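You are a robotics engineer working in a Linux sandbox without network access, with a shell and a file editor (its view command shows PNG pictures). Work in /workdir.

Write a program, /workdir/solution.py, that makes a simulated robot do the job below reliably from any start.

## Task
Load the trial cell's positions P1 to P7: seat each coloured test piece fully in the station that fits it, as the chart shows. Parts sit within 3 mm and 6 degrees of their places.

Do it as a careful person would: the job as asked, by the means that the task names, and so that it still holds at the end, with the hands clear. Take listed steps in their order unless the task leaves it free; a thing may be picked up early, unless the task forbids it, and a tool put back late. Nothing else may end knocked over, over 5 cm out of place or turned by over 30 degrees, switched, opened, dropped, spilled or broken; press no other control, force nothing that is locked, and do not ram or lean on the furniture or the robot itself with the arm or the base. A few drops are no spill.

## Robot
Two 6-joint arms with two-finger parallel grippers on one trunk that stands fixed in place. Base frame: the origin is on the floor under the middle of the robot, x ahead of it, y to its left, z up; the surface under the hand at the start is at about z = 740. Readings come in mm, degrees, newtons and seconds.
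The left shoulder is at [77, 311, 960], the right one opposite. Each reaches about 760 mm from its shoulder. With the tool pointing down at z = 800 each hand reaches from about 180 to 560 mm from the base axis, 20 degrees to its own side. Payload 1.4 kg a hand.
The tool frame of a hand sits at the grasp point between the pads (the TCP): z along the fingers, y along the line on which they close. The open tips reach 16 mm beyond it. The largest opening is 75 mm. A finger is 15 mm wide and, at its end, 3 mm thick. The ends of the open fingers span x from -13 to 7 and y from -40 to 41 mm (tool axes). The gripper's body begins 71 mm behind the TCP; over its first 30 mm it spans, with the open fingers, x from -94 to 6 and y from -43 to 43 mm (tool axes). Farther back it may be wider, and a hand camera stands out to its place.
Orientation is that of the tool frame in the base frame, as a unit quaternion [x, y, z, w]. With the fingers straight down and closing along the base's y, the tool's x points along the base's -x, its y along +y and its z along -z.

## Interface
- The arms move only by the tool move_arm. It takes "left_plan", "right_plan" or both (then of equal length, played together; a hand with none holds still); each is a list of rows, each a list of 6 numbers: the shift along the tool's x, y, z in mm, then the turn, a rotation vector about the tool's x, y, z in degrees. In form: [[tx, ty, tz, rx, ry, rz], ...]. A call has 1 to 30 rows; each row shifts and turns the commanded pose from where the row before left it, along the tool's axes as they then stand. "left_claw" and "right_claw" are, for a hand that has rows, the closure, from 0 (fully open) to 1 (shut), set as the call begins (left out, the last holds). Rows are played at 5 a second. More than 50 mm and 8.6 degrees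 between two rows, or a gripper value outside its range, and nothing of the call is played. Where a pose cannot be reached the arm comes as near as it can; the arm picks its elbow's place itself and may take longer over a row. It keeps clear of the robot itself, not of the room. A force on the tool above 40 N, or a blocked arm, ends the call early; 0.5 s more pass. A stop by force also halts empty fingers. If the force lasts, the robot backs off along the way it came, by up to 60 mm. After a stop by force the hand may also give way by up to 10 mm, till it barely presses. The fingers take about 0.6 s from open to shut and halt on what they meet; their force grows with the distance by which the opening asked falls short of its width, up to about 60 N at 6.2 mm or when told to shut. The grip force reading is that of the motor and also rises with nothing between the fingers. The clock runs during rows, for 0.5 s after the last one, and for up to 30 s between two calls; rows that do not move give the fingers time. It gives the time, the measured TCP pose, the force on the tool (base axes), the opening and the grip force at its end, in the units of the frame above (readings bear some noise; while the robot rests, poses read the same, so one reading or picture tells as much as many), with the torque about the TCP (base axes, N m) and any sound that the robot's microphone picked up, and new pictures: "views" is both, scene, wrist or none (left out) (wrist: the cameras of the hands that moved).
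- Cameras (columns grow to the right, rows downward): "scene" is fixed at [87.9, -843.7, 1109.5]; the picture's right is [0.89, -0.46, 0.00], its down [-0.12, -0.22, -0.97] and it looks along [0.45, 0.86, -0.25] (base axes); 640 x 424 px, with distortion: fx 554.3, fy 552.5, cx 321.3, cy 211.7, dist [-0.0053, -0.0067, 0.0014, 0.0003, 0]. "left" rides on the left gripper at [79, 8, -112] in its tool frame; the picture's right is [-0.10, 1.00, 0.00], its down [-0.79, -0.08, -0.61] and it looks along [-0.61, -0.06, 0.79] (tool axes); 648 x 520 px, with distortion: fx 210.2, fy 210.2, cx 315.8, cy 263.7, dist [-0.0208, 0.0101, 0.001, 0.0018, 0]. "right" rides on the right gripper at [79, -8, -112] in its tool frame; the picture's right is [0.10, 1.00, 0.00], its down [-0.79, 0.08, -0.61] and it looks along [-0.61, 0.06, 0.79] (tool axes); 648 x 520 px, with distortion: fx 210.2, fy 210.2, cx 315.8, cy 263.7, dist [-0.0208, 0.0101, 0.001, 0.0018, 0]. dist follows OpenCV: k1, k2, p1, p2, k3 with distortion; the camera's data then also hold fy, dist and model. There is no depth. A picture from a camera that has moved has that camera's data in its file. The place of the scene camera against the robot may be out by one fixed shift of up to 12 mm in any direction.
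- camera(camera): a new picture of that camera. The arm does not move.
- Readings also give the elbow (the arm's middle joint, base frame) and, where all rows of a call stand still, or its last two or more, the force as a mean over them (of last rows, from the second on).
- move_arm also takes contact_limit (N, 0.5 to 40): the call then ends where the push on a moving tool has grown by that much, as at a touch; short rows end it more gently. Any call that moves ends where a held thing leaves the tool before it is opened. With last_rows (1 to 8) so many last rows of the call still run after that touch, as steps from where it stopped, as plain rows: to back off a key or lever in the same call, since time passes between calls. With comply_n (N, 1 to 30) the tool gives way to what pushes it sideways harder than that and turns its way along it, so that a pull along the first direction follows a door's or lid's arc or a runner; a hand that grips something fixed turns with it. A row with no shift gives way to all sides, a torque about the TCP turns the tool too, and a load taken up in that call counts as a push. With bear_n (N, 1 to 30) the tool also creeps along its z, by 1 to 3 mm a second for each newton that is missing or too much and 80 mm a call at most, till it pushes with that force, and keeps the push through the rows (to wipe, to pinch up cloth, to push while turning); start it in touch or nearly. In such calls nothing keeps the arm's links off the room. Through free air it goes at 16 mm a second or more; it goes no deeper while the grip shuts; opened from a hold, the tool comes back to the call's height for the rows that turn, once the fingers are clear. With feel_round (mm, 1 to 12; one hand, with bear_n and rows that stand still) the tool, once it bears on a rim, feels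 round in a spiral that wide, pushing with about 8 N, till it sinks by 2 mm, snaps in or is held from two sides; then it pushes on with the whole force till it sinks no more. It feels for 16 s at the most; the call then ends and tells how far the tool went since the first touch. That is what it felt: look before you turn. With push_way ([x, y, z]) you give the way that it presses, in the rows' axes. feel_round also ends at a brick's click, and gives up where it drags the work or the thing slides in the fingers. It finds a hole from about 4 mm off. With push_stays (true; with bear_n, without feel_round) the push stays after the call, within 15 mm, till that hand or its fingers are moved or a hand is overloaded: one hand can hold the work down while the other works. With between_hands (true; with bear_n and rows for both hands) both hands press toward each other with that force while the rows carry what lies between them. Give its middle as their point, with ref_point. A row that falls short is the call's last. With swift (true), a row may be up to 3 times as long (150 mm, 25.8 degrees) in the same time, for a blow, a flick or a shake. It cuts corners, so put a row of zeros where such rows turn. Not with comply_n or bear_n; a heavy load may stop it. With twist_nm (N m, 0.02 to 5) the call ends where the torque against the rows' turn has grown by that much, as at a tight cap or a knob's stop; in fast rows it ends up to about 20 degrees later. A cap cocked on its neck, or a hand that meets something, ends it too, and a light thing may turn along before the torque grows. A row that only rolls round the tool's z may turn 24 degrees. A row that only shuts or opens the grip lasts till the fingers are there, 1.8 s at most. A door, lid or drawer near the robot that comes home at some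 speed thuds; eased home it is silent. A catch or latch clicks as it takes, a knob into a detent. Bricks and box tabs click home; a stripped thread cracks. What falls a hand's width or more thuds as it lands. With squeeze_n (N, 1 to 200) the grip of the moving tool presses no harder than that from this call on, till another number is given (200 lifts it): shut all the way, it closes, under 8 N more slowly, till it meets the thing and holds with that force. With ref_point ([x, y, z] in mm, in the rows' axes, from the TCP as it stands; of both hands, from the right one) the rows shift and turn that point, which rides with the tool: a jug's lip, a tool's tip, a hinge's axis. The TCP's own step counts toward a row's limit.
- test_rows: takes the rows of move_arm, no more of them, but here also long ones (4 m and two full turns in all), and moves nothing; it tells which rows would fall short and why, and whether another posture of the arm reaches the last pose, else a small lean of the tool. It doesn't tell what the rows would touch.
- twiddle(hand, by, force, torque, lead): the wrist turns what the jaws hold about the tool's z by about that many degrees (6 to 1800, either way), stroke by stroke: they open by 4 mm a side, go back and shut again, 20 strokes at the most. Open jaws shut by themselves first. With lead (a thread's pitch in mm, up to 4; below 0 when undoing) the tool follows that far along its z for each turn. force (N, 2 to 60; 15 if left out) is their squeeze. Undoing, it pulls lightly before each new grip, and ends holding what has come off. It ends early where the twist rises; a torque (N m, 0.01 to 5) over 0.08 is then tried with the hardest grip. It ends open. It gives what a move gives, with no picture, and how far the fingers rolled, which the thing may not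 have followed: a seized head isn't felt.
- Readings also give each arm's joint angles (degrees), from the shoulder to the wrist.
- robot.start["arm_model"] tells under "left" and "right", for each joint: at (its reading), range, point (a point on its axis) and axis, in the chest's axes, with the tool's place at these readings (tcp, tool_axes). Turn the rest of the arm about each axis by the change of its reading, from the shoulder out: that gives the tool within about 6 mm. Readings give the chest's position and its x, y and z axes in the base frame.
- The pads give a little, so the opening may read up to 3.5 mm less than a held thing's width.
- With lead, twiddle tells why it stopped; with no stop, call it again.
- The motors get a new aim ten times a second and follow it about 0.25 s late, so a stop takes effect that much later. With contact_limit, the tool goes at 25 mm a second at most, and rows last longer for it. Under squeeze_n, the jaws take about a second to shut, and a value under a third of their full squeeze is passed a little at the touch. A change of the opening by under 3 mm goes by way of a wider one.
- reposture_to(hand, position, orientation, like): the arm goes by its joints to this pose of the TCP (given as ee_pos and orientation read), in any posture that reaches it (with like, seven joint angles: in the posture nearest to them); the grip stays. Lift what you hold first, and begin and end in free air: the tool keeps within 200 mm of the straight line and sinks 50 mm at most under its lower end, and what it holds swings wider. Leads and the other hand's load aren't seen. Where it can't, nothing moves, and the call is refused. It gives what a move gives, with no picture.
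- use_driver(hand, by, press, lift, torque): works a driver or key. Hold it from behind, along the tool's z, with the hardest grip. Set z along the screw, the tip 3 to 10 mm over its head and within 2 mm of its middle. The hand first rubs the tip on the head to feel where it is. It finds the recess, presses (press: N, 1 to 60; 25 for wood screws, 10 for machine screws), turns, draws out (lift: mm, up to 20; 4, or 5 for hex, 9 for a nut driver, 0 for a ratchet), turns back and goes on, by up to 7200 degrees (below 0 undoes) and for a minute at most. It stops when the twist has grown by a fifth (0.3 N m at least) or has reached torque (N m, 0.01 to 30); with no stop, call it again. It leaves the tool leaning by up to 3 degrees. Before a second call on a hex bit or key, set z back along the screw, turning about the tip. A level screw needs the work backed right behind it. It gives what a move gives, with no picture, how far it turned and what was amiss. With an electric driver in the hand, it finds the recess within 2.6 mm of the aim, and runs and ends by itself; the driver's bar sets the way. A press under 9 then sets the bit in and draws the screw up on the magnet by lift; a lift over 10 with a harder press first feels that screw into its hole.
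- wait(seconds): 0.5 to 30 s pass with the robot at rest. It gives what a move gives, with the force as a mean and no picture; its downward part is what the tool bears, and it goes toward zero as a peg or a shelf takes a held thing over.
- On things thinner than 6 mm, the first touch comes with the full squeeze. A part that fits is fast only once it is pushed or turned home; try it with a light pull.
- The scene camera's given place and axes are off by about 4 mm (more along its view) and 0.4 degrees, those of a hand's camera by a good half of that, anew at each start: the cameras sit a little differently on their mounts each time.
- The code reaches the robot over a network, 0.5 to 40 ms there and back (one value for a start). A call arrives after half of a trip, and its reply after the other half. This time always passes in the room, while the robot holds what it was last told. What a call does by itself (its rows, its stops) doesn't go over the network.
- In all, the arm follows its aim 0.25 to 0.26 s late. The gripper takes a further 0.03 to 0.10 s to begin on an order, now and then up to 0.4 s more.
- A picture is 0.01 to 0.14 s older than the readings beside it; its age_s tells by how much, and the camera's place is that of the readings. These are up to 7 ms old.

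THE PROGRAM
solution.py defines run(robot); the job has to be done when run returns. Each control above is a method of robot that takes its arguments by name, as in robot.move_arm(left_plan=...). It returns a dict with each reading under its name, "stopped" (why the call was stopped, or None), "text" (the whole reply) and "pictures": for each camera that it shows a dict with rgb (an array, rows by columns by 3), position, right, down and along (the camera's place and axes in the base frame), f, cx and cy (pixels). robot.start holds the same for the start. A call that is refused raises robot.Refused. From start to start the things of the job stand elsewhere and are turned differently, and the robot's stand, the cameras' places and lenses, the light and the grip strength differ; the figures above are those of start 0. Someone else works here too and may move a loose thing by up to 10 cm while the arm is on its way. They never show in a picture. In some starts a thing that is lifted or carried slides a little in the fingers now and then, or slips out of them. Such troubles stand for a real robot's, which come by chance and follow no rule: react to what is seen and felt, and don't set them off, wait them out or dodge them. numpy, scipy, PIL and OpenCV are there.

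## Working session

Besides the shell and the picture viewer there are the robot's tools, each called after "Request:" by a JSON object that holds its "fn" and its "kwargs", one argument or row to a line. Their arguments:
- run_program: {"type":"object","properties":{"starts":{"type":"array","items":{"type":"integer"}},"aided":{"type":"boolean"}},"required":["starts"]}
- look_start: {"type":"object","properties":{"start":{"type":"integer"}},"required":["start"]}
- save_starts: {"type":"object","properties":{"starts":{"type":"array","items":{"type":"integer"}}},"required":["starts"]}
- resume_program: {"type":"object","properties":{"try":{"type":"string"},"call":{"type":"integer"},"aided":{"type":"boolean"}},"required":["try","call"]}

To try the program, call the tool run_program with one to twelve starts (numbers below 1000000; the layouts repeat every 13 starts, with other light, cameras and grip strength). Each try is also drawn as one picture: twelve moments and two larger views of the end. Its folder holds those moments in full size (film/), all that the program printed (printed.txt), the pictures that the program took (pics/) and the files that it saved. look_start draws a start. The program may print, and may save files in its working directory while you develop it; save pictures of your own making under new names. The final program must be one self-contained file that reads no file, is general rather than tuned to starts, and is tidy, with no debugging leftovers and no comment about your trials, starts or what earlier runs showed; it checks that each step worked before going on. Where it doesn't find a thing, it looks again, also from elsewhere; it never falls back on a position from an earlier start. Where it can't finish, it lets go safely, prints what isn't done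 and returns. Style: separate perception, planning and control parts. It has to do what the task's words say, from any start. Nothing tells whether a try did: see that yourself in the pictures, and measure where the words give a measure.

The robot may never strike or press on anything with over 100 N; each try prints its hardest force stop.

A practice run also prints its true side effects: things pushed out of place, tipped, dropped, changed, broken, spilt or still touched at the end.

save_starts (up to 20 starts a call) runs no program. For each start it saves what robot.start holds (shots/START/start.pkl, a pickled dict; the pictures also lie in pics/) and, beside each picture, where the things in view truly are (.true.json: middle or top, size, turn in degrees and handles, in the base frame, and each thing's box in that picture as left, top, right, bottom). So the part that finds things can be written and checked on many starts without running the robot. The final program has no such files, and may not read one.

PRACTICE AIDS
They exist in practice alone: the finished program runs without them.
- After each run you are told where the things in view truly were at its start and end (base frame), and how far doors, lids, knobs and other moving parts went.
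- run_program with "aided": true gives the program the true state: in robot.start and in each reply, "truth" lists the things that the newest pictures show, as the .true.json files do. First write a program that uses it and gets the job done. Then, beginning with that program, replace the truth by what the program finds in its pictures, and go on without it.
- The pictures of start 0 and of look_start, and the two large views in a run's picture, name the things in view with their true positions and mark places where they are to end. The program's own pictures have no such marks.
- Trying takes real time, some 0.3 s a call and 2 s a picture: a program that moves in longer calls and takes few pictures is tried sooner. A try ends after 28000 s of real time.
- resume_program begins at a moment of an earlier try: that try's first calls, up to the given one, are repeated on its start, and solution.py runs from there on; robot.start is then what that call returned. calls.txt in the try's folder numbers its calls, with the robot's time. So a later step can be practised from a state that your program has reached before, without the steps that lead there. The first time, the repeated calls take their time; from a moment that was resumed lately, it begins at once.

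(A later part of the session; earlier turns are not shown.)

```bash
cd /workdir && cat src/55_hand.py src/50_control.py
```

```text
CARRYING_PACE = .4

# Where a piece is offered to its station, one try after another: along the line of sight, across it, and turned.
TRIES = [(0, 0, 0), (0, 0, 0), (1.8, 0, 0), (-1.8, 0, 0), (0, 0, 3), (0, 0, -3), (0, 1.5, 0), (0, -1.5, 0),
         (3.4, 0, 0), (-3.4, 0, 0)]


class Hand:
    """An arm that works in the cell's frame, guided by its camera."""

    def __init__(self, arm, observer, planner):
        self.name, self.arm, self.observer, self.planner = arm.hand, arm, observer, planner
        self.calibration = observer.calibration
        self.trim = np.zeros(6)     # what the last picture showed the calibration to be off by, here
        self.sees_cell = False      # whether that picture could be fitted to the cell
        self.piece = None           # the piece in the jaws
        self.grasp = None           # how it sits there
        self.pinch = None           # the way in which the jaws last closed

    @property
    def held(self):
        return self.grasp and self.grasp.pose

    @property
    def tool(self):
        return self.tool_for(self.arm.joints)

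    def tool_for(self, joints):
        return self.calibration.tool(self.name, joints + self.trim, self.arm.lag)

    def readings_for(self, tool):
        joints = self.calibration.readings_for(self.name, tool) - self.trim
        if np.isnan(joints).any() or joint_room(joints).min() < -4:
            raise Mishap(f"the {self.name} hand cannot reach its aim")
        return joints

    def look(self, touching=False):
        """Takes a picture; measures in it where the hand is and how its piece sits in the jaws."""
        view = self.observer.hand_view(self.name, self.arm.picture(), self.piece, self.held, not touching)
        seen = joints_for(self.name, self.calibration.cell @ view.pose @ inv(self.observer.mounts[self.name]))
        known = self.arm.joints + self.calibration.joint_error(self.name, self.arm.joints, self.arm.lag)
        self.trim, self.sees_cell = np.nan_to_num(seen - known), view.registered
        if self.piece is not None:
            self.observer.refine_grasp(view, self.name, self.piece, self.grasp)
        return view

    # ---- coarse moves

    def travel_to_joints(self, joints, margin=TRAVEL_CLEARANCE):
        self.trim = np.zeros(6)
        for _ in range(3):
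            if np.abs(joints - self.arm.joints).max() < 2:
                return
            self.arm.anchor()
            ends = self.name, self.arm.joints, joints, self.arm.opening
            if (self.arm.follow(self.planner.carrying_route(*ends, self.piece, self.held), CARRYING_PACE) if self.piece
                    else self.arm.follow(self.planner.route(*ends, margin=margin))):
                return
        raise Mishap(f"the {self.name} arm does not get to its aim")

    def travel(self, tool, margin=TRAVEL_CLEARANCE):
        self.trim = np.zeros(6)
        self.travel_to_joints(self.readings_for(tool), margin)

    def park(self):
        self.travel_to_joints(PARKED)

    def stride(self, tool):
        """Goes straight to a pose, to a few millimetres."""
        self.arm.follow(self.readings_for(line_between(self.tool, tool)), .5)

    def withdraw(self, distance, upward=UP):
        """Draws the hand straight back, as far as the arm allows."""
        path = self.calibration.readings_for(self.name, line_between(self.tool, moved(self.tool, distance * upward)))
        path = path[:1 + np.cumprod(joint_room(path[1:]) > 0).sum()] - self.trim
        if len(path) > 1:
            self.arm.follow(path, .5)

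    # ---- fine moves. The shoulder swings a spot on the tool along an arc, and taps on the wrist shift that arc.

    def miss(self, aim, spot, joints=None):
        """Shift and turn of the tool from its aim, at a spot and in its axes; the spot's z is the way up."""
        return vector_of(inv(spot) @ self.tool_for(self.arm.joints if joints is None else joints) @ inv(aim) @ spot)

    def arc(self, aim, spot):
        """The change of shoulder and wrist that leads to the aim, and how far the shoulder alone would miss it."""
        miss, slopes = with_slopes(partial(self.miss, aim, spot), self.arm.joints)
        joints = self.arm.joints - SHOULDER_ONLY * miss[Z] / slopes[Z, 1]
        miss, slopes = with_slopes(partial(self.miss, aim, spot), joints)
        change = least_squares(slopes, -miss, (.2, .2, .2, 2, 2, 2), (0, 30, 0, 3, 3, .7))
        return joints + change - self.arm.joints, miss - slopes[:, 1] * miss[Z] / slopes[Z, 1]

    def tap_in(self, aim, spot, slack):
        start = self.arm.joints
        for _ in range(10):
            change, miss = self.arc(aim, spot)
            if norm(miss[:2]) < slack:
                return
            self.arm.tap(change)
            if np.abs(self.arm.joints - start)[:3].max() > CREEP:
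                dbg("NOTE creep", self.arm.joints - start)
                return self.arm.anchor()

    def nudge(self, aim, across, along):
        """Corrects the hand's place in free air till it is this near to its aim, across and along the way up."""
        spot, extra = shift(*aim[:3, 3]), 0.
        for _ in range(4):
            miss = self.miss(aim, spot)
            if norm(miss[:3]) > 14 or norm(miss[3:]) > 4:
                self.stride(aim)
            self.tap_in(aim, spot, across)
            if abs(self.miss(aim, spot)[Z]) < along:
                return
            angle = self.arc(aim, spot)[0][1]
            extra = extra * (extra * angle > 0) + min(.15 * np.sign(angle), 0)
            self.arm.swing(np.clip(angle + extra, -3, 3))
            extra += .2 * np.sign(angle)

    # ---- picking

    def sight(self, piece):
        """Looks at the piece that the hand is about to take; its pose."""
        last, sighting = self.observer.places[piece], self.observer.track(self.look(), piece)
        if sighting is None:
            raise Mishap(f"the {piece.name} is no longer where it was")
        sighting.pose = piece.like(sighting.pose, last)
        self.observer.note(piece, sighting)
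        if norm(sighting.pose[:3, 3] - last[:3, 3]) > 12 or norm(vector_of(inv(last) @ sighting.pose)[3:]) > 15:
            raise Mishap(f"the {piece.name} has moved")
        return sighting.pose

    def reach(self, piece, plan):
        """Comes down round a piece from the hover over it; returns the piece's pose in the tool."""
        pose = self.observer.places[piece]
        relative, upward = inv(pose) @ plan.tool, way_out(plan.tool, plan.upward)
        top = (carry(pose, piece.shape.corners) - plan.tool[:3, 3]) @ upward
        for height, across, along in ((top.max() + FINGER_TIP + 8, 2., 6.), (0, 1., 2.2)):
            self.stride(moved(pose @ relative, (height + 2) * upward))
            for _ in range(3):
                self.nudge(moved(pose @ relative, height * upward), across, along)
                pose = self.sight(piece)
                aim = moved(pose @ relative, height * upward)
                miss = self.miss(aim, shift(*aim[:3, 3]))
                dbg("pick", piece, height, miss)
                if norm(miss[:2]) < across + along / 2 + .5 and abs(miss[Z]) < along + .8:
                    break
        return inv(self.tool) @ pose

    def pick(self, piece, plan):
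        before = self.reach(piece, plan)
        self.pinch = plan.pinch
        self.arm.grip()
        dbg("gripped", self, piece, plan, before)
        if not .6 * plan.pinch.width < self.arm.opening < plan.pinch.width + 6:
            raise Mishap(f"the jaws did not close on the {piece.name}")
        self.piece, self.arm.gripped, self.arm.weight = piece, self.arm.opening, piece.weight
        self.grasp = Grasp(squared_up(piece, before, plan.pinch), plan.pinch)
        self.observer.forget(piece)
        self.withdraw(HOVER, plan.upward)
        self.look()

    # ---- placing

    def come_over(self, goal, height, upward):
        """Carries the piece over its goal; returns the like pose that suits the way it is held."""
        for _ in range(3):
            pose = self.planner.plan_placing(self.name, self.piece, self.held, self.pinch, goal)[0]
            if pose is None:
                raise Mishap(f"the {self.piece.name} cannot be placed as it is held")
            planned = self.held
            self.travel(moved(pose, height * upward) @ inv(planned))
            self.look()
            slide = vector_of(self.held @ inv(planned))
            if norm(slide[:3]) < 3 and norm(slide[3:]) < 4:
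                break
        return pose

    def line_up(self, pose, spot, slack):
        """Holds the piece a little over a pose, on the arc along which the shoulder will bring it there."""
        for _ in range(3):
            aim = pose @ inv(self.held)
            joints = self.readings_for(aim)
            slopes = with_slopes(partial(self.miss, aim, spot), joints)[1]
            joints = joints + SHOULDER_ONLY * MOUTH_GAP / slopes[Z, 1]
            if norm(self.tool_for(joints)[:3, 3] - self.tool[:3, 3]) > 8:
                self.stride(self.tool_for(joints))
            self.arm.settle(joints)
            for _ in range(4):
                self.look()
                aim = pose @ inv(self.held)
                miss, gap = self.arc(aim, spot)[1], self.miss(aim, spot)[Z]
                dbg("line_up", self, np.r_[miss[:2], gap, miss[3:]])
                if norm(miss[:2]) > 6 or norm(miss[3:]) > 2 + slack or not 3 < gap < 3 * MOUTH_GAP:
                    break
                if norm(miss[:2]) < slack + .4:
                    return
                self.tap_in(aim, spot, slack)

    def lower(self, pose, spot):
        """Swings the piece down to a pose, or till it touches."""
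        aim = pose @ inv(self.held)
        for beyond in (3, 5):
            if self.miss(aim, spot)[Z] > 1.5:
                miss, slopes = with_slopes(partial(self.miss, aim, spot), self.arm.joints)
                self.arm.swing(-(miss[Z] + beyond) / slopes[Z, 1])
        dbg("lowered", self, self.miss(aim, spot))

    def press(self, pose, spot, force):
        """Pushes the piece toward a pose, shaking it; returns how far over that it ends."""
        aim, upward = pose @ inv(self.held), spot[:3, Z]
        height = max(self.miss(aim, spot)[Z] - 4, 0)
        self.arm.shake(self.readings_for(moved(aim, height * upward)), np.r_[.5, .5, np.full(8, 1.)],
                       -force * self.calibration.cell[:3, :3] @ upward)
        dbg("pressed", self, self.miss(aim, spot))
        return self.miss(aim, spot)[Z]

    def let_go(self, upward, joints, force=0 * UP):
        """Eases the arm at these joint angles, opens the jaws and draws the hand back."""
        self.observer.places[self.piece] = self.tool @ self.held
        self.arm.relax(joints, self.calibration.cell[:3, :3] @ force)
        self.piece = self.grasp = None
        self.arm.open(self.pinch.release)
        self.withdraw(HOVER, way_out(self.tool, upward))

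    def leave_in_station(self, seat):
        """Lets a seated piece go. One that would roll is left leaning on one side of its forks."""
        piece = self.piece
        if not piece.rolls:
            return self.let_go(piece.axis, self.arm.joints)
        leaning = piece.seat @ shift(y=-.5) @ spin(X, 1.2) @ inv(piece.seat) @ seat
        self.let_go(piece.axis, self.readings_for(leaning @ inv(self.held)), -2 * piece.seat[:3, Y])

    def put_down(self, goal=None):
        """Stands the held piece on the table, at the goal if one is given."""
        goal = self.planner.plan_rest(self.name, self.piece, self.held, self.pinch)[0] if goal is None else goal
        if goal is None:
            raise Mishap(f"there is no place to set the {self.piece.name} down")
        pose = self.come_over(goal, HOVER, UP)
        spot = shift(*pose[:2, 3], floor_under(*pose[:2, 3]))
        self.line_up(pose, spot, 2.)
        self.lower(pose, spot)
        self.press(pose, spot, 1.5)
        self.let_go(UP, self.arm.joints)

    def insert(self):
        """Puts the held piece into its station, pushes it home and lets go."""
        piece = self.piece
        seat = self.come_over(piece.seat, piece.stroke + OVER_STATION, piece.axis)
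        foot = piece.seat @ shift(z=piece.shape.corners[:, Z].min())
        depth = (piece.stroke - 1) * piece.axis
        sight = way_across((self.tool @ self.observer.mounts[self.name])[:3, 3] - foot[:3, 3], piece.axis)
        for along, across, turn in TRIES:
            offset = along * sight + across * np.cross(piece.axis, sight)
            pose, spot = moved(seat @ spin(Z, turn), offset), moved(foot, offset)
            self.line_up(moved(pose, depth), moved(spot, depth), .45)
            if not self.sees_cell:
                raise Mishap(f"the station of the {piece.name} cannot be made out")
            self.lower(moved(pose, depth), moved(spot, depth))
            height = np.inf
            for force in (2, 3, 4, 6, 8):
                before, height = height, self.press(pose, spot, force)
                if height < .7 or (before - height < .5 and not 2.5 < height < piece.stroke - 4):
                    break
            self.look(touching=True)
            dbg("inside", self, self.miss(seat @ inv(self.held), foot))
            if self.miss(seat @ inv(self.held), foot)[Z] < piece.stroke / 2:
                return self.leave_in_station(seat)
            self.withdraw(piece.stroke + MOUTH_GAP - height, piece.axis)
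        raise Mishap(f"the {piece.name} does not go into its station")

    def back_off(self):
        """After a mishap: draws the hand into free air, with its piece if it still has it."""
        self.arm.anchor()
        if self.piece is not None and self.arm.has_lost:
            self.observer.hints[self.piece] = (self.tool @ self.held)[:3, 3]
            self.piece = self.grasp = self.arm.gripped = None
            self.arm.weight = 0.
        elif self.piece is None and self.pinch and self.arm.opening < self.pinch.release - 5:
            self.arm.open(self.pinch.release)
        if self.tool[Z, 3] < 170:
            self.withdraw(HOVER, way_out(self.tool, UP) if self.piece is None else UP)


# ========================================================================================= control

STIFFNESS = np.array([1400., 1400., 1400., 700., 175., 175.])   # N mm per degree
FRICTION = np.array([.45, 1.47, .88, .93, .82, .78])  # how far a command must lead each joint to keep it going
SHAKE = np.array([1.22, 1.22, -1.25, 1.13, 1.22, 1.03])   # the lead that starts it, in parts of that
SHOULDER_ONLY, WRIST_ONLY = np.array([0, 1, 0, 0, 0, 0]), np.array([0, 0, 0, 1, 1, 1])
TAP_GAIN = np.array([1, 1, 1, .55, .4, .33])          # turn of a joint per degree by which a tap exceeds its friction
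CREEP = .9      # a joint that gives this much under taps on others is not commanded as it is taken to be
ASTRAY = 1.7    # a joint this far from its aim is held back, or its command is not what it is taken for
STILL = [0.] * 6


def resampled(path, costs, parts):
    """Points at these fractions of a path, measured by the costs of its steps."""
    way = np.r_[0, np.cumsum(costs + 1e-9)]
    return np.stack([np.interp(parts * way[-1], way, column) for column in path.T], -1)


def pose_from(position, quaternion):
    return pose_of(np.r_[position, Rotation.from_quat(quaternion).as_rotvec(degrees=True)])


def joints_in(reply, hand):
    """The joint angles that best fit both the rounded angles and the noisy pose of a reply."""
    tool = pose_from(reply[f"{hand}_ee_pos"], reply[f"{hand}_orientation"])
    joints = np.delete(reply[f"{hand}_joint angles"], 2)
    miss, slopes = with_slopes(lambda trials: vector_of(inv(tool) @ tool_at(hand, trials)), joints)
    return joints - least_squares(slopes, miss, [.15] * 3 + [.07] * 3, [.03] * 6)


class Arm:
    """One soft arm, driven by its joint readings against the friction in its joints."""

    def __init__(self, robot, hand):
        self.robot, self.hand = robot, hand
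        self.droop = np.array([0, .25, .3, 0, 0, 0])       # where the joints come to rest, from the command
        self.taps = np.tile([1., 1., 1., 1.3, 1.05, 1.], (2, 1))   # the least tap that turns each joint, either way
        self.weight, self.gripped = 0., None               # of the held piece, and the opening on it
        self.read(robot.start)
        self.anchor()

    @property
    def lag(self):
        return np.clip(self.joints - self.command, -2 * FRICTION, 2 * FRICTION)

    @property
    def has_lost(self):
        return self.gripped is not None and self.opening < self.gripped / 2

    def bend(self, joints, force):
        """How far the joints give under a force on the tool (N, base axes)."""
        slopes = with_slopes(lambda trials: tool_at(self.hand, trials)[..., :3, 3], joints)[1]
        return np.degrees(force @ slopes) / STIFFNESS

    def friction(self, joints):
        """The joints' friction, which grows with the load on them."""
        loads = np.ones(joints.shape)
        loads[..., 1:3] = gravity_levers(self.hand, joints)[..., :2]
        return FRICTION * np.maximum(loads, .6) + .17 * np.abs(self.bend(joints, self.weight * UP))

    def rest_command(self, joints):
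        """The command under which the joints stand at these angles with no help from friction."""
        return joints - self.droop - self.bend(joints, -self.weight * UP)

    # ---- talking to the robot

    def read(self, reply):
        self.joints, self.opening = joints_in(reply, self.hand), reply[f"{self.hand}_gripper_width"]
        self.reply = reply

    def anchor(self):
        """Sets the commanded pose, which the robot does not tell and a stop changes, to a known one."""
        for _ in range(2):
            position, joints = self.reply[f"{self.hand}_ee_pos"], self.reply[f"{self.hand}_joint angles"]
            turn = np.round(self.reply[f"{self.hand}_orientation"], 2).tolist()
            self.commanded = pose_from(position, turn)
            with suppress(self.robot.Refused):
                self.read(self.robot.reposture_to(hand=self.hand, position=position, orientation=turn, like=joints))
            dbg("anchor", self)
            if not self.reply["stopped"]:
                break
        self.command = joints_for(self.hand, self.commanded)

    def send(self, rows, **options):
        for first in range(0, len(rows), 30):
            self.read(self.robot.move_arm(**{f"{self.hand}_plan": rows[first:first + 30]}, **options))
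            dbg("sent", self)
            if self.reply["stopped"]:
                raise Mishap(f"the {self.hand} arm was stopped: {self.reply['stopped']}")
        if self.has_lost:
            raise Mishap(f"the {self.hand} hand has lost its piece")

    def play(self, commands):
        """Sends joint commands, one a row. The robot keeps two decimals of a row, so these are summed."""
        commands = np.clip(commands, JOINT_RANGE[0] - [0, 0, 4, 0, 0, 0], JOINT_RANGE[1])
        rows = []
        for aim in tool_at(self.hand, commands):
            start = self.commanded
            change = vector_of(inv(start) @ aim)
            count = int(max(norm(change[:3]) / 49, norm(change[3:]) / 8.4)) + 1
            for part in range(1, count + 1):
                rows.append(vector_of(inv(self.commanded) @ start @ pose_of(change * part / count)).round(2).tolist())
                self.commanded = self.commanded @ pose_of(rows[-1])
        self.command = commands[-1]
        self.send(rows)

    # ---- moving against friction

    def follow(self, path, speed=1.):
        """Goes along a joint path, with the commands leading by what friction takes; tells whether it arrived."""
        steps = np.diff(tool_at(self.hand, path)[:, :3, 3], axis=0)
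        costs = np.maximum(norm(steps, axis=1) / 30, norm(np.diff(path, axis=0), axis=1) / 5.5) / speed
        count = int(costs.sum()) + 4
        pace = np.minimum(np.minimum(np.arange(count) + 1, np.arange(count)[::-1] + .5), 3)
        aims = resampled(path, costs, np.r_[0, np.cumsum(pace)] / pace.sum())
        ways = np.clip(np.diff(aims, axis=0) / (.03 * pace[:, None]), -1, 1)
        commands = self.rest_command(aims[1:]) + ways * self.friction(aims[1:])
        self.play(np.vstack([commands, commands[-1]]))
        dbg("follow", self, path, ways[-1])
        arrived = np.abs(self.joints - path[-1]).max() < ASTRAY
        if not arrived:
            dbg("NOTE astray", self.joints - path[-1])
            self.anchor()
        return arrived

    def shake(self, joints, strengths, force=0 * UP):
        """Stays at these joint angles, or presses from them, with a shake that frees the joints from friction."""
        beats = np.r_[strengths * (-1) ** (np.arange(len(strengths)) // 2), 0]
        self.play(self.rest_command(joints) + self.bend(joints, force) + beats[:, None] * SHAKE * self.friction(joints))
        dbg("shake", self, joints, strengths, force)

    def settle(self, joints):
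        """Comes to rest at these joint angles, in free air."""
        self.shake(joints, np.linspace(1.25, .55, 12))
        if np.abs(self.joints - joints).max() < ASTRAY:
            self.droop = np.clip(self.droop + .25 * np.clip(self.joints - joints, -.6, .6), -1, 1)
        else:
            dbg("NOTE astray in settle", self.joints - joints)
            self.anchor()

    def tap(self, change):
        """Turns the wrist joints a little by one short pulse, and learns how hard a pulse must be."""
        change = np.clip(change, -.6, .6) * WRIST_ONLY * (np.abs(change) > .05)
        way, before, rest = np.sign(change), self.joints, self.rest_command(self.joints)
        which = (way > 0).astype(int), np.arange(6)
        self.play(np.array([rest + way * self.taps[which] + change / TAP_GAIN, rest + change]))
        dbg("tap", self, change, self.taps[which], before)
        short = np.clip(.6 * way * (before + change - self.joints) / TAP_GAIN, -.4, .4)
        self.taps[which] = np.clip(self.taps[which] + short, .5, 2.2)

    def swing(self, angle):
        """Turns the shoulder alone, slowly; friction holds the other joints as they are."""
        aims = self.joints + np.linspace(0, angle, int(abs(angle) / .35) + 3)[:, None] * SHOULDER_ONLY
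        self.play(self.rest_command(aims) + np.sign(angle) * self.friction(aims) * SHOULDER_ONLY)
        dbg("swing", self, angle, aims[0])

    def relax(self, joints, force):
        """Stops bearing the piece, and shakes off the strain that friction keeps in the arm, all but this force."""
        self.weight = 0.
        self.shake(joints, np.linspace(1., .3, 8), force)

    def open(self, opening):
        self.weight, self.gripped = 0., None
        self.send([STILL], **{f"{self.hand}_claw": 1 - min(opening / FULL_OPENING, 1)})

    def grip(self):
        self.send([STILL], **{f"{self.hand}_claw": 1.})

    def picture(self):
        return self.robot.camera(camera=self.hand)["pictures"][self.hand]
```

```bash
cd /workdir && cat src/35_observer.py && cat dev/build.py dev/hooks.py
```

```text
def solids_of(places, without=None):
    return [solid.placed(pose) for piece, pose in places.items() if piece is not without
            for solid in piece.shape.solids]


def squared_up(piece, held, pinch):
    """The pose in the tool that a piece takes when the jaws close on it with this pinch."""
    lines = held[:3, :3] @ piece.symmetries[:, :3, :3] @ pinch.turn[:3, Y]
    line = lines[lines[:, Y].argmax()]
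    axis = np.cross(line, EYE[:3, Y])
    turned = pose_of(np.r_[0, 0, 0, unit(axis) * np.degrees(np.arcsin(norm(axis)))]) @ held
    return moved(turned, [0, -turned[Y, 3], 0])


class Grasp:
    """The pose of a held piece in the tool, with its covariance about the piece's middle."""

    def __init__(self, pose, pinch):
        twist = np.r_[0, 0, 0, pose[:3, Z]] * (3 if pinch.on_corners else 0)
        self.pose = pose
        self.covariance = spread(1, .3, 1, .3, .6, .3) + np.outer(twist, twist)
        self.slide = spread(3, .4, 3, .4, 2.5, .4) + np.outer(twist, twist)

    def update(self, seen, noise):
        """Takes in a measured change; one that is too large for chance means that the piece has slid."""
        slid = seen @ np.linalg.solve(self.covariance + noise, seen) > 16
        covariance = self.covariance + self.slide * (2 if slid else .002)
        gain = covariance @ inv(covariance + noise)
        self.pose, self.covariance = changed(self.pose, pose_of(gain @ seen)), covariance - gain @ covariance
        dbg("slid", slid)


class Observer:
    """Keeps what the cameras have told: the calibration and the places of the pieces."""

    def __init__(self, start, arms):
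        self.arms, self.places, self.sightings = arms, {}, {}
        self.hints = {}     # where each piece was when it was lost from sight
        self.whites = {name: white_of(picture) for name, picture in start["pictures"].items()}
        self.mounts = {hand: find_mount(View(start["pictures"][hand], self.whites[hand]),
                                        tool_at(hand, arm.joints), arm.opening) for hand, arm in arms.items()}
        self.calibration = Calibration()
        self.scene_pose = None

    def view(self, camera, picture):
        """A view whose pose is still the one that the robot gave, in the base frame."""
        view = View(picture, self.whites[camera])
        solids = list(STAND)
        for hand, arm in self.arms.items():
            links = arm_solids(hand, arm.joints + self.calibration.joint_error(hand, arm.joints))
            solids += links[:1] if hand == camera else links
        if camera in self.arms:
            arm, mount = self.arms[camera], self.mounts[camera]
            view.pose = self.calibration.cell @ self.calibration.tool(camera, arm.joints, arm.lag) @ mount
            view.robot = [solid.placed(inv(mount)) for solid in hand_solids(arm.opening)]
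        view.robot += [solid.placed(inv(view.pose)) for solid in solids]
        return view

    def guess_cell(self, views):
        """Starts the calibration from the blue plate that these base-frame views show."""
        level = shift(400, 0, PLATE_ABOVE_FLOOR)
        for view in views:
            view.pose = inv(level) @ view.pose
        self.calibration.restart(level @ find_plate(views))

    def scene_view(self, picture):
        view = self.view("scene", picture)
        view.pose = inv(self.calibration.cell) @ view.pose
        if self.scene_pose is None:
            self.scene_pose = search_cell(view)
        if self.scene_pose is not None:
            view.pose, view.registered = self.scene_pose, True
        return view

    def hand_view(self, hand, picture, piece=None, held=None, learn=True):
        """A view from a hand, which may hold a piece, fitted to the cell where enough of that shows."""
        arm, mount, view = self.arms[hand], self.mounts[hand], self.view(hand, picture)
        expected, covariance = self.calibration.camera(hand, arm.joints, arm.lag, mount)
        view.pose = expected
        blockers = [solid.placed(inv(expected)) for solid in solids_of(self.places, piece)]
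        if piece is not None:
            blockers += [solid.placed(inv(mount) @ held) for solid in piece.shape.solids]
        fit = fit_cell(view, covariance, blockers)
        view.registered = fit is not None
        dbg("view", self, hand, view, fit, expected, picture)
        if view.registered:
            view.pose = expected @ inv(fit.change)
            if learn:
                self.calibration.add(hand, arm.joints, arm.lag, mount, view.pose, fit.information)
        return view

    def knows(self, hand):
        return bool(self.calibration.sightings[hand])

    def spot(self, view, piece, anywhere=False):
        """Looks for a loose piece near its last place, or anywhere; returns the sighting."""
        last = self.places.get(piece)
        near = None if anywhere or last is None else last[:3, 3]
        sighting = find_piece(view, piece, solids_of(self.places, piece), near)
        dbg("spot", view, piece, sighting)
        return sighting if sighting and sighting.score > (.78 if piece.hue is None else .66) else None

    def track(self, view, piece):
        """A close sighting of a piece that should still be where it was last seen, or None.

        One that lies hidden among the stations is taken to be as it was."""
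        pose, fit = refine_piece(view, piece, self.places[piece], spread(3, 3, .7, .3, .3, 3), (7, 5, 3, 2, 2),
                                 solids_of(self.places, piece), view.tint(piece))
        tracked = Sighting(pose, fit.quality * (fit.count > 25), view.grain(pose), self.lies_flat(piece))
        dbg("track", view, piece, tracked)
        if not tracked.flat and fit.count < 50:
            return self.sightings[piece]
        if tracked.score > (HELD_QUALITY if tracked.flat else PIECE_QUALITY):
            return tracked
        return self.spot(view, piece) or (tracked if tracked.score > PIECE_QUALITY + .05 else None)

    def find_again(self, view, piece):
        """A sighting of a piece that was noted before and may have been moved since, or None."""
        if piece.in_station(self.places[piece]):
            return self.sightings[piece] if self.check_station(view, piece) else None
        return (self.lies_flat(piece) and self.spot(view, piece)) or self.track(view, piece)

    def lies_flat(self, piece):
        return piece not in self.sightings or self.sightings[piece].flat

    def glimpses(self, view, piece):
        """Places where a view shows something of a piece's colour, the likeliest first."""
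        marks = view.marks_of(piece)[0] * ~view.cover(solids_of(self.places, piece), grow=2)
        places = colour_patches(view, piece, marks, WHOLE_TABLE)
        if piece.hue is None:
            places = [place for place in places if view.grain(shift(*place)) < 2]
        dbg("glimpses", piece.name, places)
        return sorted(places, key=lambda place: norm(place - self.hints.get(piece, place)))

    def locate(self, views, piece, place):
        """Notes a piece that these views show near a place, in whatever way it lies."""
        sighting = locate_piece(views, piece, place, solids_of(self.places, piece))
        if sighting:
            self.note(piece, sighting)

    def take_note(self, view, pieces, anywhere=False):
        """Updates the places of these loose pieces from a view, where it is the better witness."""
        for piece in filter(self.lies_flat, pieces):
            new, old = self.spot(view, piece, anywhere), self.sightings.get(piece)
            if new is None:
                continue
            elsewhere = old is not None and norm(new.pose[:3, 3] - old.pose[:3, 3]) > 40
            if old is None or new.worth > old.worth or (elsewhere and not anywhere and new.score > .85):
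                self.note(piece, new)

    def look_for(self, view, piece):
        """Notes a piece if a view shows it in its station or anywhere else."""
        if not self.check_station(view, piece):
            self.take_note(view, [piece], anywhere=True)

    def note(self, piece, sighting):
        self.places[piece], self.sightings[piece] = sighting.pose, sighting

    def forget(self, piece):
        if piece in self.places:
            self.hints[piece] = self.places.pop(piece)[:3, 3]
        self.sightings.pop(piece, None)

    def refine_grasp(self, view, hand, piece, grasp):
        """Brings what is known of a held piece's pose in the tool up to date with a picture."""
        mount, tint, middle = self.mounts[hand], view.tint(piece), shift(*grasp.pose[:3, 3])
        near = [solid.placed(inv(view.pose)) for solid in (*CELL.solids, *solids_of(self.places, piece))]

        def fit_from(start, reaches):
            return fit_edges(view, piece.shape, inv(mount) @ middle, inv(middle) @ grasp.pose, grasp.slide, reaches,
                             near, tint, start)

        fit = fit_from(None, (5, 3, 2, 2))
        if fit.quality < HELD_QUALITY:
            fits = [fit_from((x, 0, z, 0, 0, 0), (5, 4, 3, 2, 2)) for x in (-5, 0, 5) for z in (-4, 0, 5, 11)]
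            other = max(fits, key=lambda fit: fit.quality - .004 * norm(vector_of(fit.change)))
            fit = other if other.quality > fit.quality + .06 else fit
        if fit.quality > PIECE_QUALITY and fit.count > 25:
            sight = np.r_[unit(middle[:3, 3] - mount[:3, 3]), 0, 0, 0]
            noise = 3 * inv(fit.information + inv(grasp.slide)) + .7 * np.outer(sight, sight)
            noise += spread(.2, .2, .2, .5, 2, .5)
            grasp.update(vector_of(fit.change), noise)
        dbg("held", self, view, hand, piece, grasp, fit)

    def check_station(self, view, piece):
        """Looks whether a piece stands in its station, at whatever depth, and notes it if so."""
        others, tint, sightings = solids_of(self.places, piece), view.tint(piece), []
        axes = np.kron(np.eye(2), piece.seat[:3, :3])
        freedom = axes @ spread(.4, .4, 5, 5 if piece.rolls else 1, 1, 1) @ axes.T
        rolls = (0, -15, 15) if piece.rolls else (0,)
        for height, roll in product(np.arange(0, piece.stroke + 3, 5), rolls if view.registered else ()):
            pose, fit = refine_piece(view, piece, piece.seat @ shift(z=height) @ spin(X, roll), freedom,
                                     (5, 4, 3, 2, 2), others, tint)
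            likeness = fit.quality if tint is None else colour_share(view, piece, pose, others, tint)
            if likeness > .62 and fit.quality > .45 and fit.count > 25 and piece.in_station(pose):
                score = (likeness + fit.quality) / 2 - .003 * abs(piece.off_seat(pose)[Z])
                sightings.append(Sighting(pose, score, view.grain(pose)))
        if sightings:
            self.note(piece, max(sightings, key=lambda sighting: sighting.score))
        dbg("station", view, piece, self.sightings[piece] if sightings else None)
        return bool(sightings)
"""python3 dev/build.py [final] : src/*.py -> solution.py (dev: with hooks) and dev/sol.py"""
import glob,sys,re
src=''.join(open(f).read() for f in sorted(glob.glob('/workdir/src/*.py')))
dev=src+'\n\n'+open('/workdir/dev/hooks.py').read()
open('/workdir/dev/sol.py','w').write(dev)
if 'final' in sys.argv: open('/workdir/solution.py','w').write(''.join(l for l in src.splitlines(True) if not l.strip().startswith('dbg(')))
elif 'dev' in sys.argv: open('/workdir/solution.py','w').write(dev.replace('_DROP=None','_DROP='+(sys.argv[2] if len(sys.argv)>2 else 'None')))
import os,pickle,time,atexit,traceback
cv2.setNumThreads(1)
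np.set_printoptions(precision=1,suppress=True,linewidth=170)
_S=dict(t=0,n=0,log=[],views=0,robot=None)
def _out(*a):
    with open('log.txt','a') as f: print(f"{_S['t']:6.1f}",*a,file=f)
def _rec(*a):
    with open('rec.pkl','ab') as f: pickle.dump((_S['t'],)+a,f)
def _crop(view,piece,pose,tag):
    """pose: piece in cell"""
    uv=view.project(pose[None,:3,3])[0];r=int(np.clip(55*view.focal[0]/max(norm(pose[:3,3]-view.pose[:3,3]),60),25,90))
    k=300/(2*r);M=np.array([[k,0,150-k*uv[0]],[0,k,150-k*uv[1]]])
    im=cv2.warpAffine(view.image,M,(300,300),flags=cv2.INTER_CUBIC).clip(0,255);im=(255*(im/255)**.7).astype(np.uint8)
    for shape,P,col in((CELL,EYE,(0,255,255)),(piece.shape,pose,(0,255,0) if piece.hue!=135 else (255,0,0))):
        pts=shape.edges_seen_from((inv(P)@view.pose)[:3,3])[0];loc=carry(inv(view.pose)@P,pts);ok=view.shows(loc)
        for s in list(view.robot)+([x.placed(inv(view.pose)@pose) for x in piece.shape.solids] if shape is CELL else []): ok&=~s.hides(np.zeros(3),loc)
        for p in view.pixels(loc[ok])*k+M[:,2]:
            if np.abs(p).max()<400: cv2.circle(im,tuple((p*8).astype(int)),4,col,-1,cv2.LINE_AA,3)
    cv2.putText(im,f"{_S['views']} {tag}",(3,14),0,.45,(255,255,0));os.makedirs('dbg',exist_ok=True)
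    _S['n']+=1;cv2.imwrite(f"dbg/{_S['n']:03d}_v{_S['views']}_{tag.split()[0]}_{piece.name.split()[-1]}.jpg",im[...,::-1])
def _truth(piece):
    for t in _S.get('truth') or []:
        if t['name'].split()[-1]==piece.name.split()[-1]: return f"T{t['centre']} y{t['yaw']} t{t['tilt']}"
    return ''
def dbg(kind,*a):
    if kind=='start':
        r=_S['robot']=a[0]
        if 'truth' in r.start:
            cam=r.camera
            def camera(**k):
                rep=cam(**k);_S['truth']=rep.get('truth');return rep
            try: r.camera=camera
            except Exception as e: _out('nohook',e)
        return
    if kind in('fit','slid'):
        _S[kind]=a[0];return
    if _S['robot'] is None: return
    if kind=='sent':
        arm=a[0];_S['t']=arm.reply['t']
        _rec('sent',arm.hand,arm.joints,arm.command,arm.reply[arm.hand+'_wrist_force'],arm.reply[arm.hand+'_moment'],arm.weight,arm.opening)
        if arm.reply['stopped']: _out('STOP',arm.reply['text'][:400])
    elif kind=='anchor':
        if a[0].reply.get('stopped'): _out('NOTE anchor stopped',a[0].reply['stopped'])
    elif kind=='mount': _out('mount',vector_of(a[0].change),round(a[0].quality,2))
    elif kind=='view':
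        ob,hand,view,fit,exp,pic=a;_S['views']+=1;arm=ob.arms[hand];fit=_S['fit']
        _out(f"v{_S['views']} {hand[0]} q{fit.quality:.2f} n{fit.count}",vector_of(fit.change),'' if view.registered else 'UNREG')
        _rec('view',_S['views'],hand,{**{k:v for k,v in pic.items() if k!='rgb'},'png':cv2.imencode('.png',pic['rgb'])[1]},ob.whites[hand],exp@inv(fit.change) if view.registered else exp,fit.information,view.registered,ob.mounts[hand],arm.joints,arm.command,arm.opening,{p.name:v for p,v in ob.places.items()},ob.calibration.values)
    elif kind=='spot':
        view,piece,s=a
        if s is not None and s.grain<1.1: _crop(view,piece,s.pose,f'spot {s.score:.2f}');_out('  spot',piece.name,f'{s.score:.2f}',vector_of(s.pose));_rec('spot',_S['views'],piece.name,s.pose,s.score)
    elif kind=='track':
        view,piece,s=a;_crop(view,piece,s.pose,f'track {s.score:.2f}');_out('  track',piece.name,f'{s.score:.2f}',vector_of(s.pose),_truth(piece));_rec('track',_S['views'],piece.name,s.pose,s.score)
    elif kind=='held':
        ob,view,hand,piece,g,fit=a;slid=_S.pop('slid',None);g=held=g.pose;q=fit.quality;change=fit.change;P=view.pose@inv(ob.mounts[hand])@held
        _crop(view,piece,P,f'held {q:.2f}');_out(f'  held q{q:.2f} chg',vector_of(change),'SLID' if slid else '',P[:3,3],_truth(piece));_rec('held',_S['views'],piece.name,held,g,q,slid,_S.get('truth'))
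    elif kind=='station':
        view,piece,s=a;pose,q=(s.pose,s.score) if s else (piece.seat,0);_crop(view,piece,pose,f'station {q:.2f}');_out('  STATION',piece.name,f'q{q:.2f} g{view.grain(pose):.1f}',piece.off_seat(pose),_truth(piece));_rec('station',_S['views'],piece.name,pose,q)
    elif kind=='follow':
        arm,aim,ways=a;_rec('follow',arm.hand,aim,ways,arm.joints,arm.command,arm.weight,arm.gripped)
    elif kind=='shake':
        arm,q,st,f=a;_rec('shake',arm.hand,q,st,f,arm.joints,arm.command,arm.weight,arm.droop.copy())
    elif kind=='tap':
        arm,ch,tp,bf=a;_rec('tap',arm.hand,ch,tp,bf,arm.joints,arm.command)
    elif kind=='swing':
        arm,an,bf=a;_rec('swing',arm.hand,an,bf,arm.joints,arm.command,arm.weight)
    elif kind=='pick': _out('  pick',a[0].name,f'h{a[1]:.0f}',a[2])
    elif kind=='gripped':
        hand,piece,plan,before=a;_out('GRIP',piece.name,hand.arm.opening,'want',plan.pinch.width,'at',before[:3,3]);_rec('gripped',piece.name,before,hand.arm.opening)
    elif kind in('line_up','inside','lowered','pressed'): _out(' ',kind,a[1],'F',a[0].arm.reply[a[0].name+'_wrist_force']);_rec(kind,a[0].piece.name,a[1])
    elif kind=='located':
        views,piece,pose,score,_=a;_out('NOTE located',piece.name,f'{score:.2f}',pose[:3,3],pose[2,:3],len(views),_truth(piece));_rec('located',piece.name,pose,score,_S.get('truth'))
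        for v in views: _crop(v,piece,pose,f'located {score:.2f}')
    elif kind=='glimpses':
        if a[1]: _out('NOTE glimpses',a[0],np.array(a[1])[:,:2].round().tolist())
    elif kind=='MISHAP':
        _out('MISHAP',a[0])
        if not isinstance(a[0],Mishap): _out('NOTE',traceback.format_exc())
    elif kind=='blocker':
        if a[0]: _out('NOTE blocker',a[0].name)
    elif kind=='plan':
        job,piece,plan=a;_out('PLAN',piece.name,plan.hand,f'lean {np.degrees(np.arccos(-plan.tool[2,2])):.0f} w{plan.pinch.width:.0f}+{plan.pinch.room:.0f} c{plan.cost:.1f}',plan.tool[:3,3],'->',None if plan.goal is None else plan.goal[:3,3])
    elif kind=='surveyed':
        j=a[0];c=j.observer.calibration;_out('cell',c.values[:6],'L',c.values[6:15],'R',c.values[21:30])
        for p,s in j.observer.sightings.items(): _out('  ',p.name,(c.cell@s.pose)[:3,3],f'{s.score:.2f} {s.grain:.1f}')
    else: _out(kind,*a)

_DROP=None
if _DROP:
    _follow=Arm.follow;_tj=Hand.travel_to_joints;_S['dropped']={}
    def _travel(self,joints,margin=TRAVEL_CLEARANCE):
        p=self.piece
        if p is not None and _S['dropped'].get(p,0)<_DROP.get('each',1) and np.abs(joints-self.arm.joints).max()>10:
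            self.trim=np.zeros(6);self.arm.anchor()
            path=self.planner.carrying_route(self.name,self.arm.joints,joints,self.arm.opening,p,self.held)
            path=resampled(path,norm(np.diff(self.calibration.tool(self.name,path)[:,:3,3],axis=0),axis=1),np.linspace(0,1,100))
            M=(self.calibration.tool(self.name,path)@self.held)[:,:3,3]
            over=np.flatnonzero(PLATE.distance(at_height(M[:,:2],0))<10);over=over[over>2]
            if len(over):
                k=int(np.random.default_rng().choice(over));_S['dropped'][p]=_S['dropped'].get(p,0)+1
                self.arm.follow(path[:k+1],.4);g=self.arm.gripped
                _out('NOTE inject drop',p.name,(self.tool@self.held)[:3,3])
                self.arm.open(g+4);self.arm.send([STILL]*3);self.arm.gripped=g;self.arm.grip()
        return _tj(self,joints,margin)
    Hand.travel_to_joints=_travel
    _load=Job.load;_S['loaded']=set()
    def _ld(self,piece):
        if piece not in _S['loaded'] and PIECES.index(piece) in _DROP.get('only',range(7)): _S['loaded'].add(piece);_load(self,piece)
    Job.load=_ld
    _vf=Job.views_for
    def _views(self,piece,slant):
        for n,v in enumerate(_vf(self,piece,slant)):
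            _out('  truth',piece.name,_truth(piece));_rec('truth',piece.name,_S.get('truth'))
            yield v
            if n>=_DROP.get('views',99): return
    Job.views_for=_views
```

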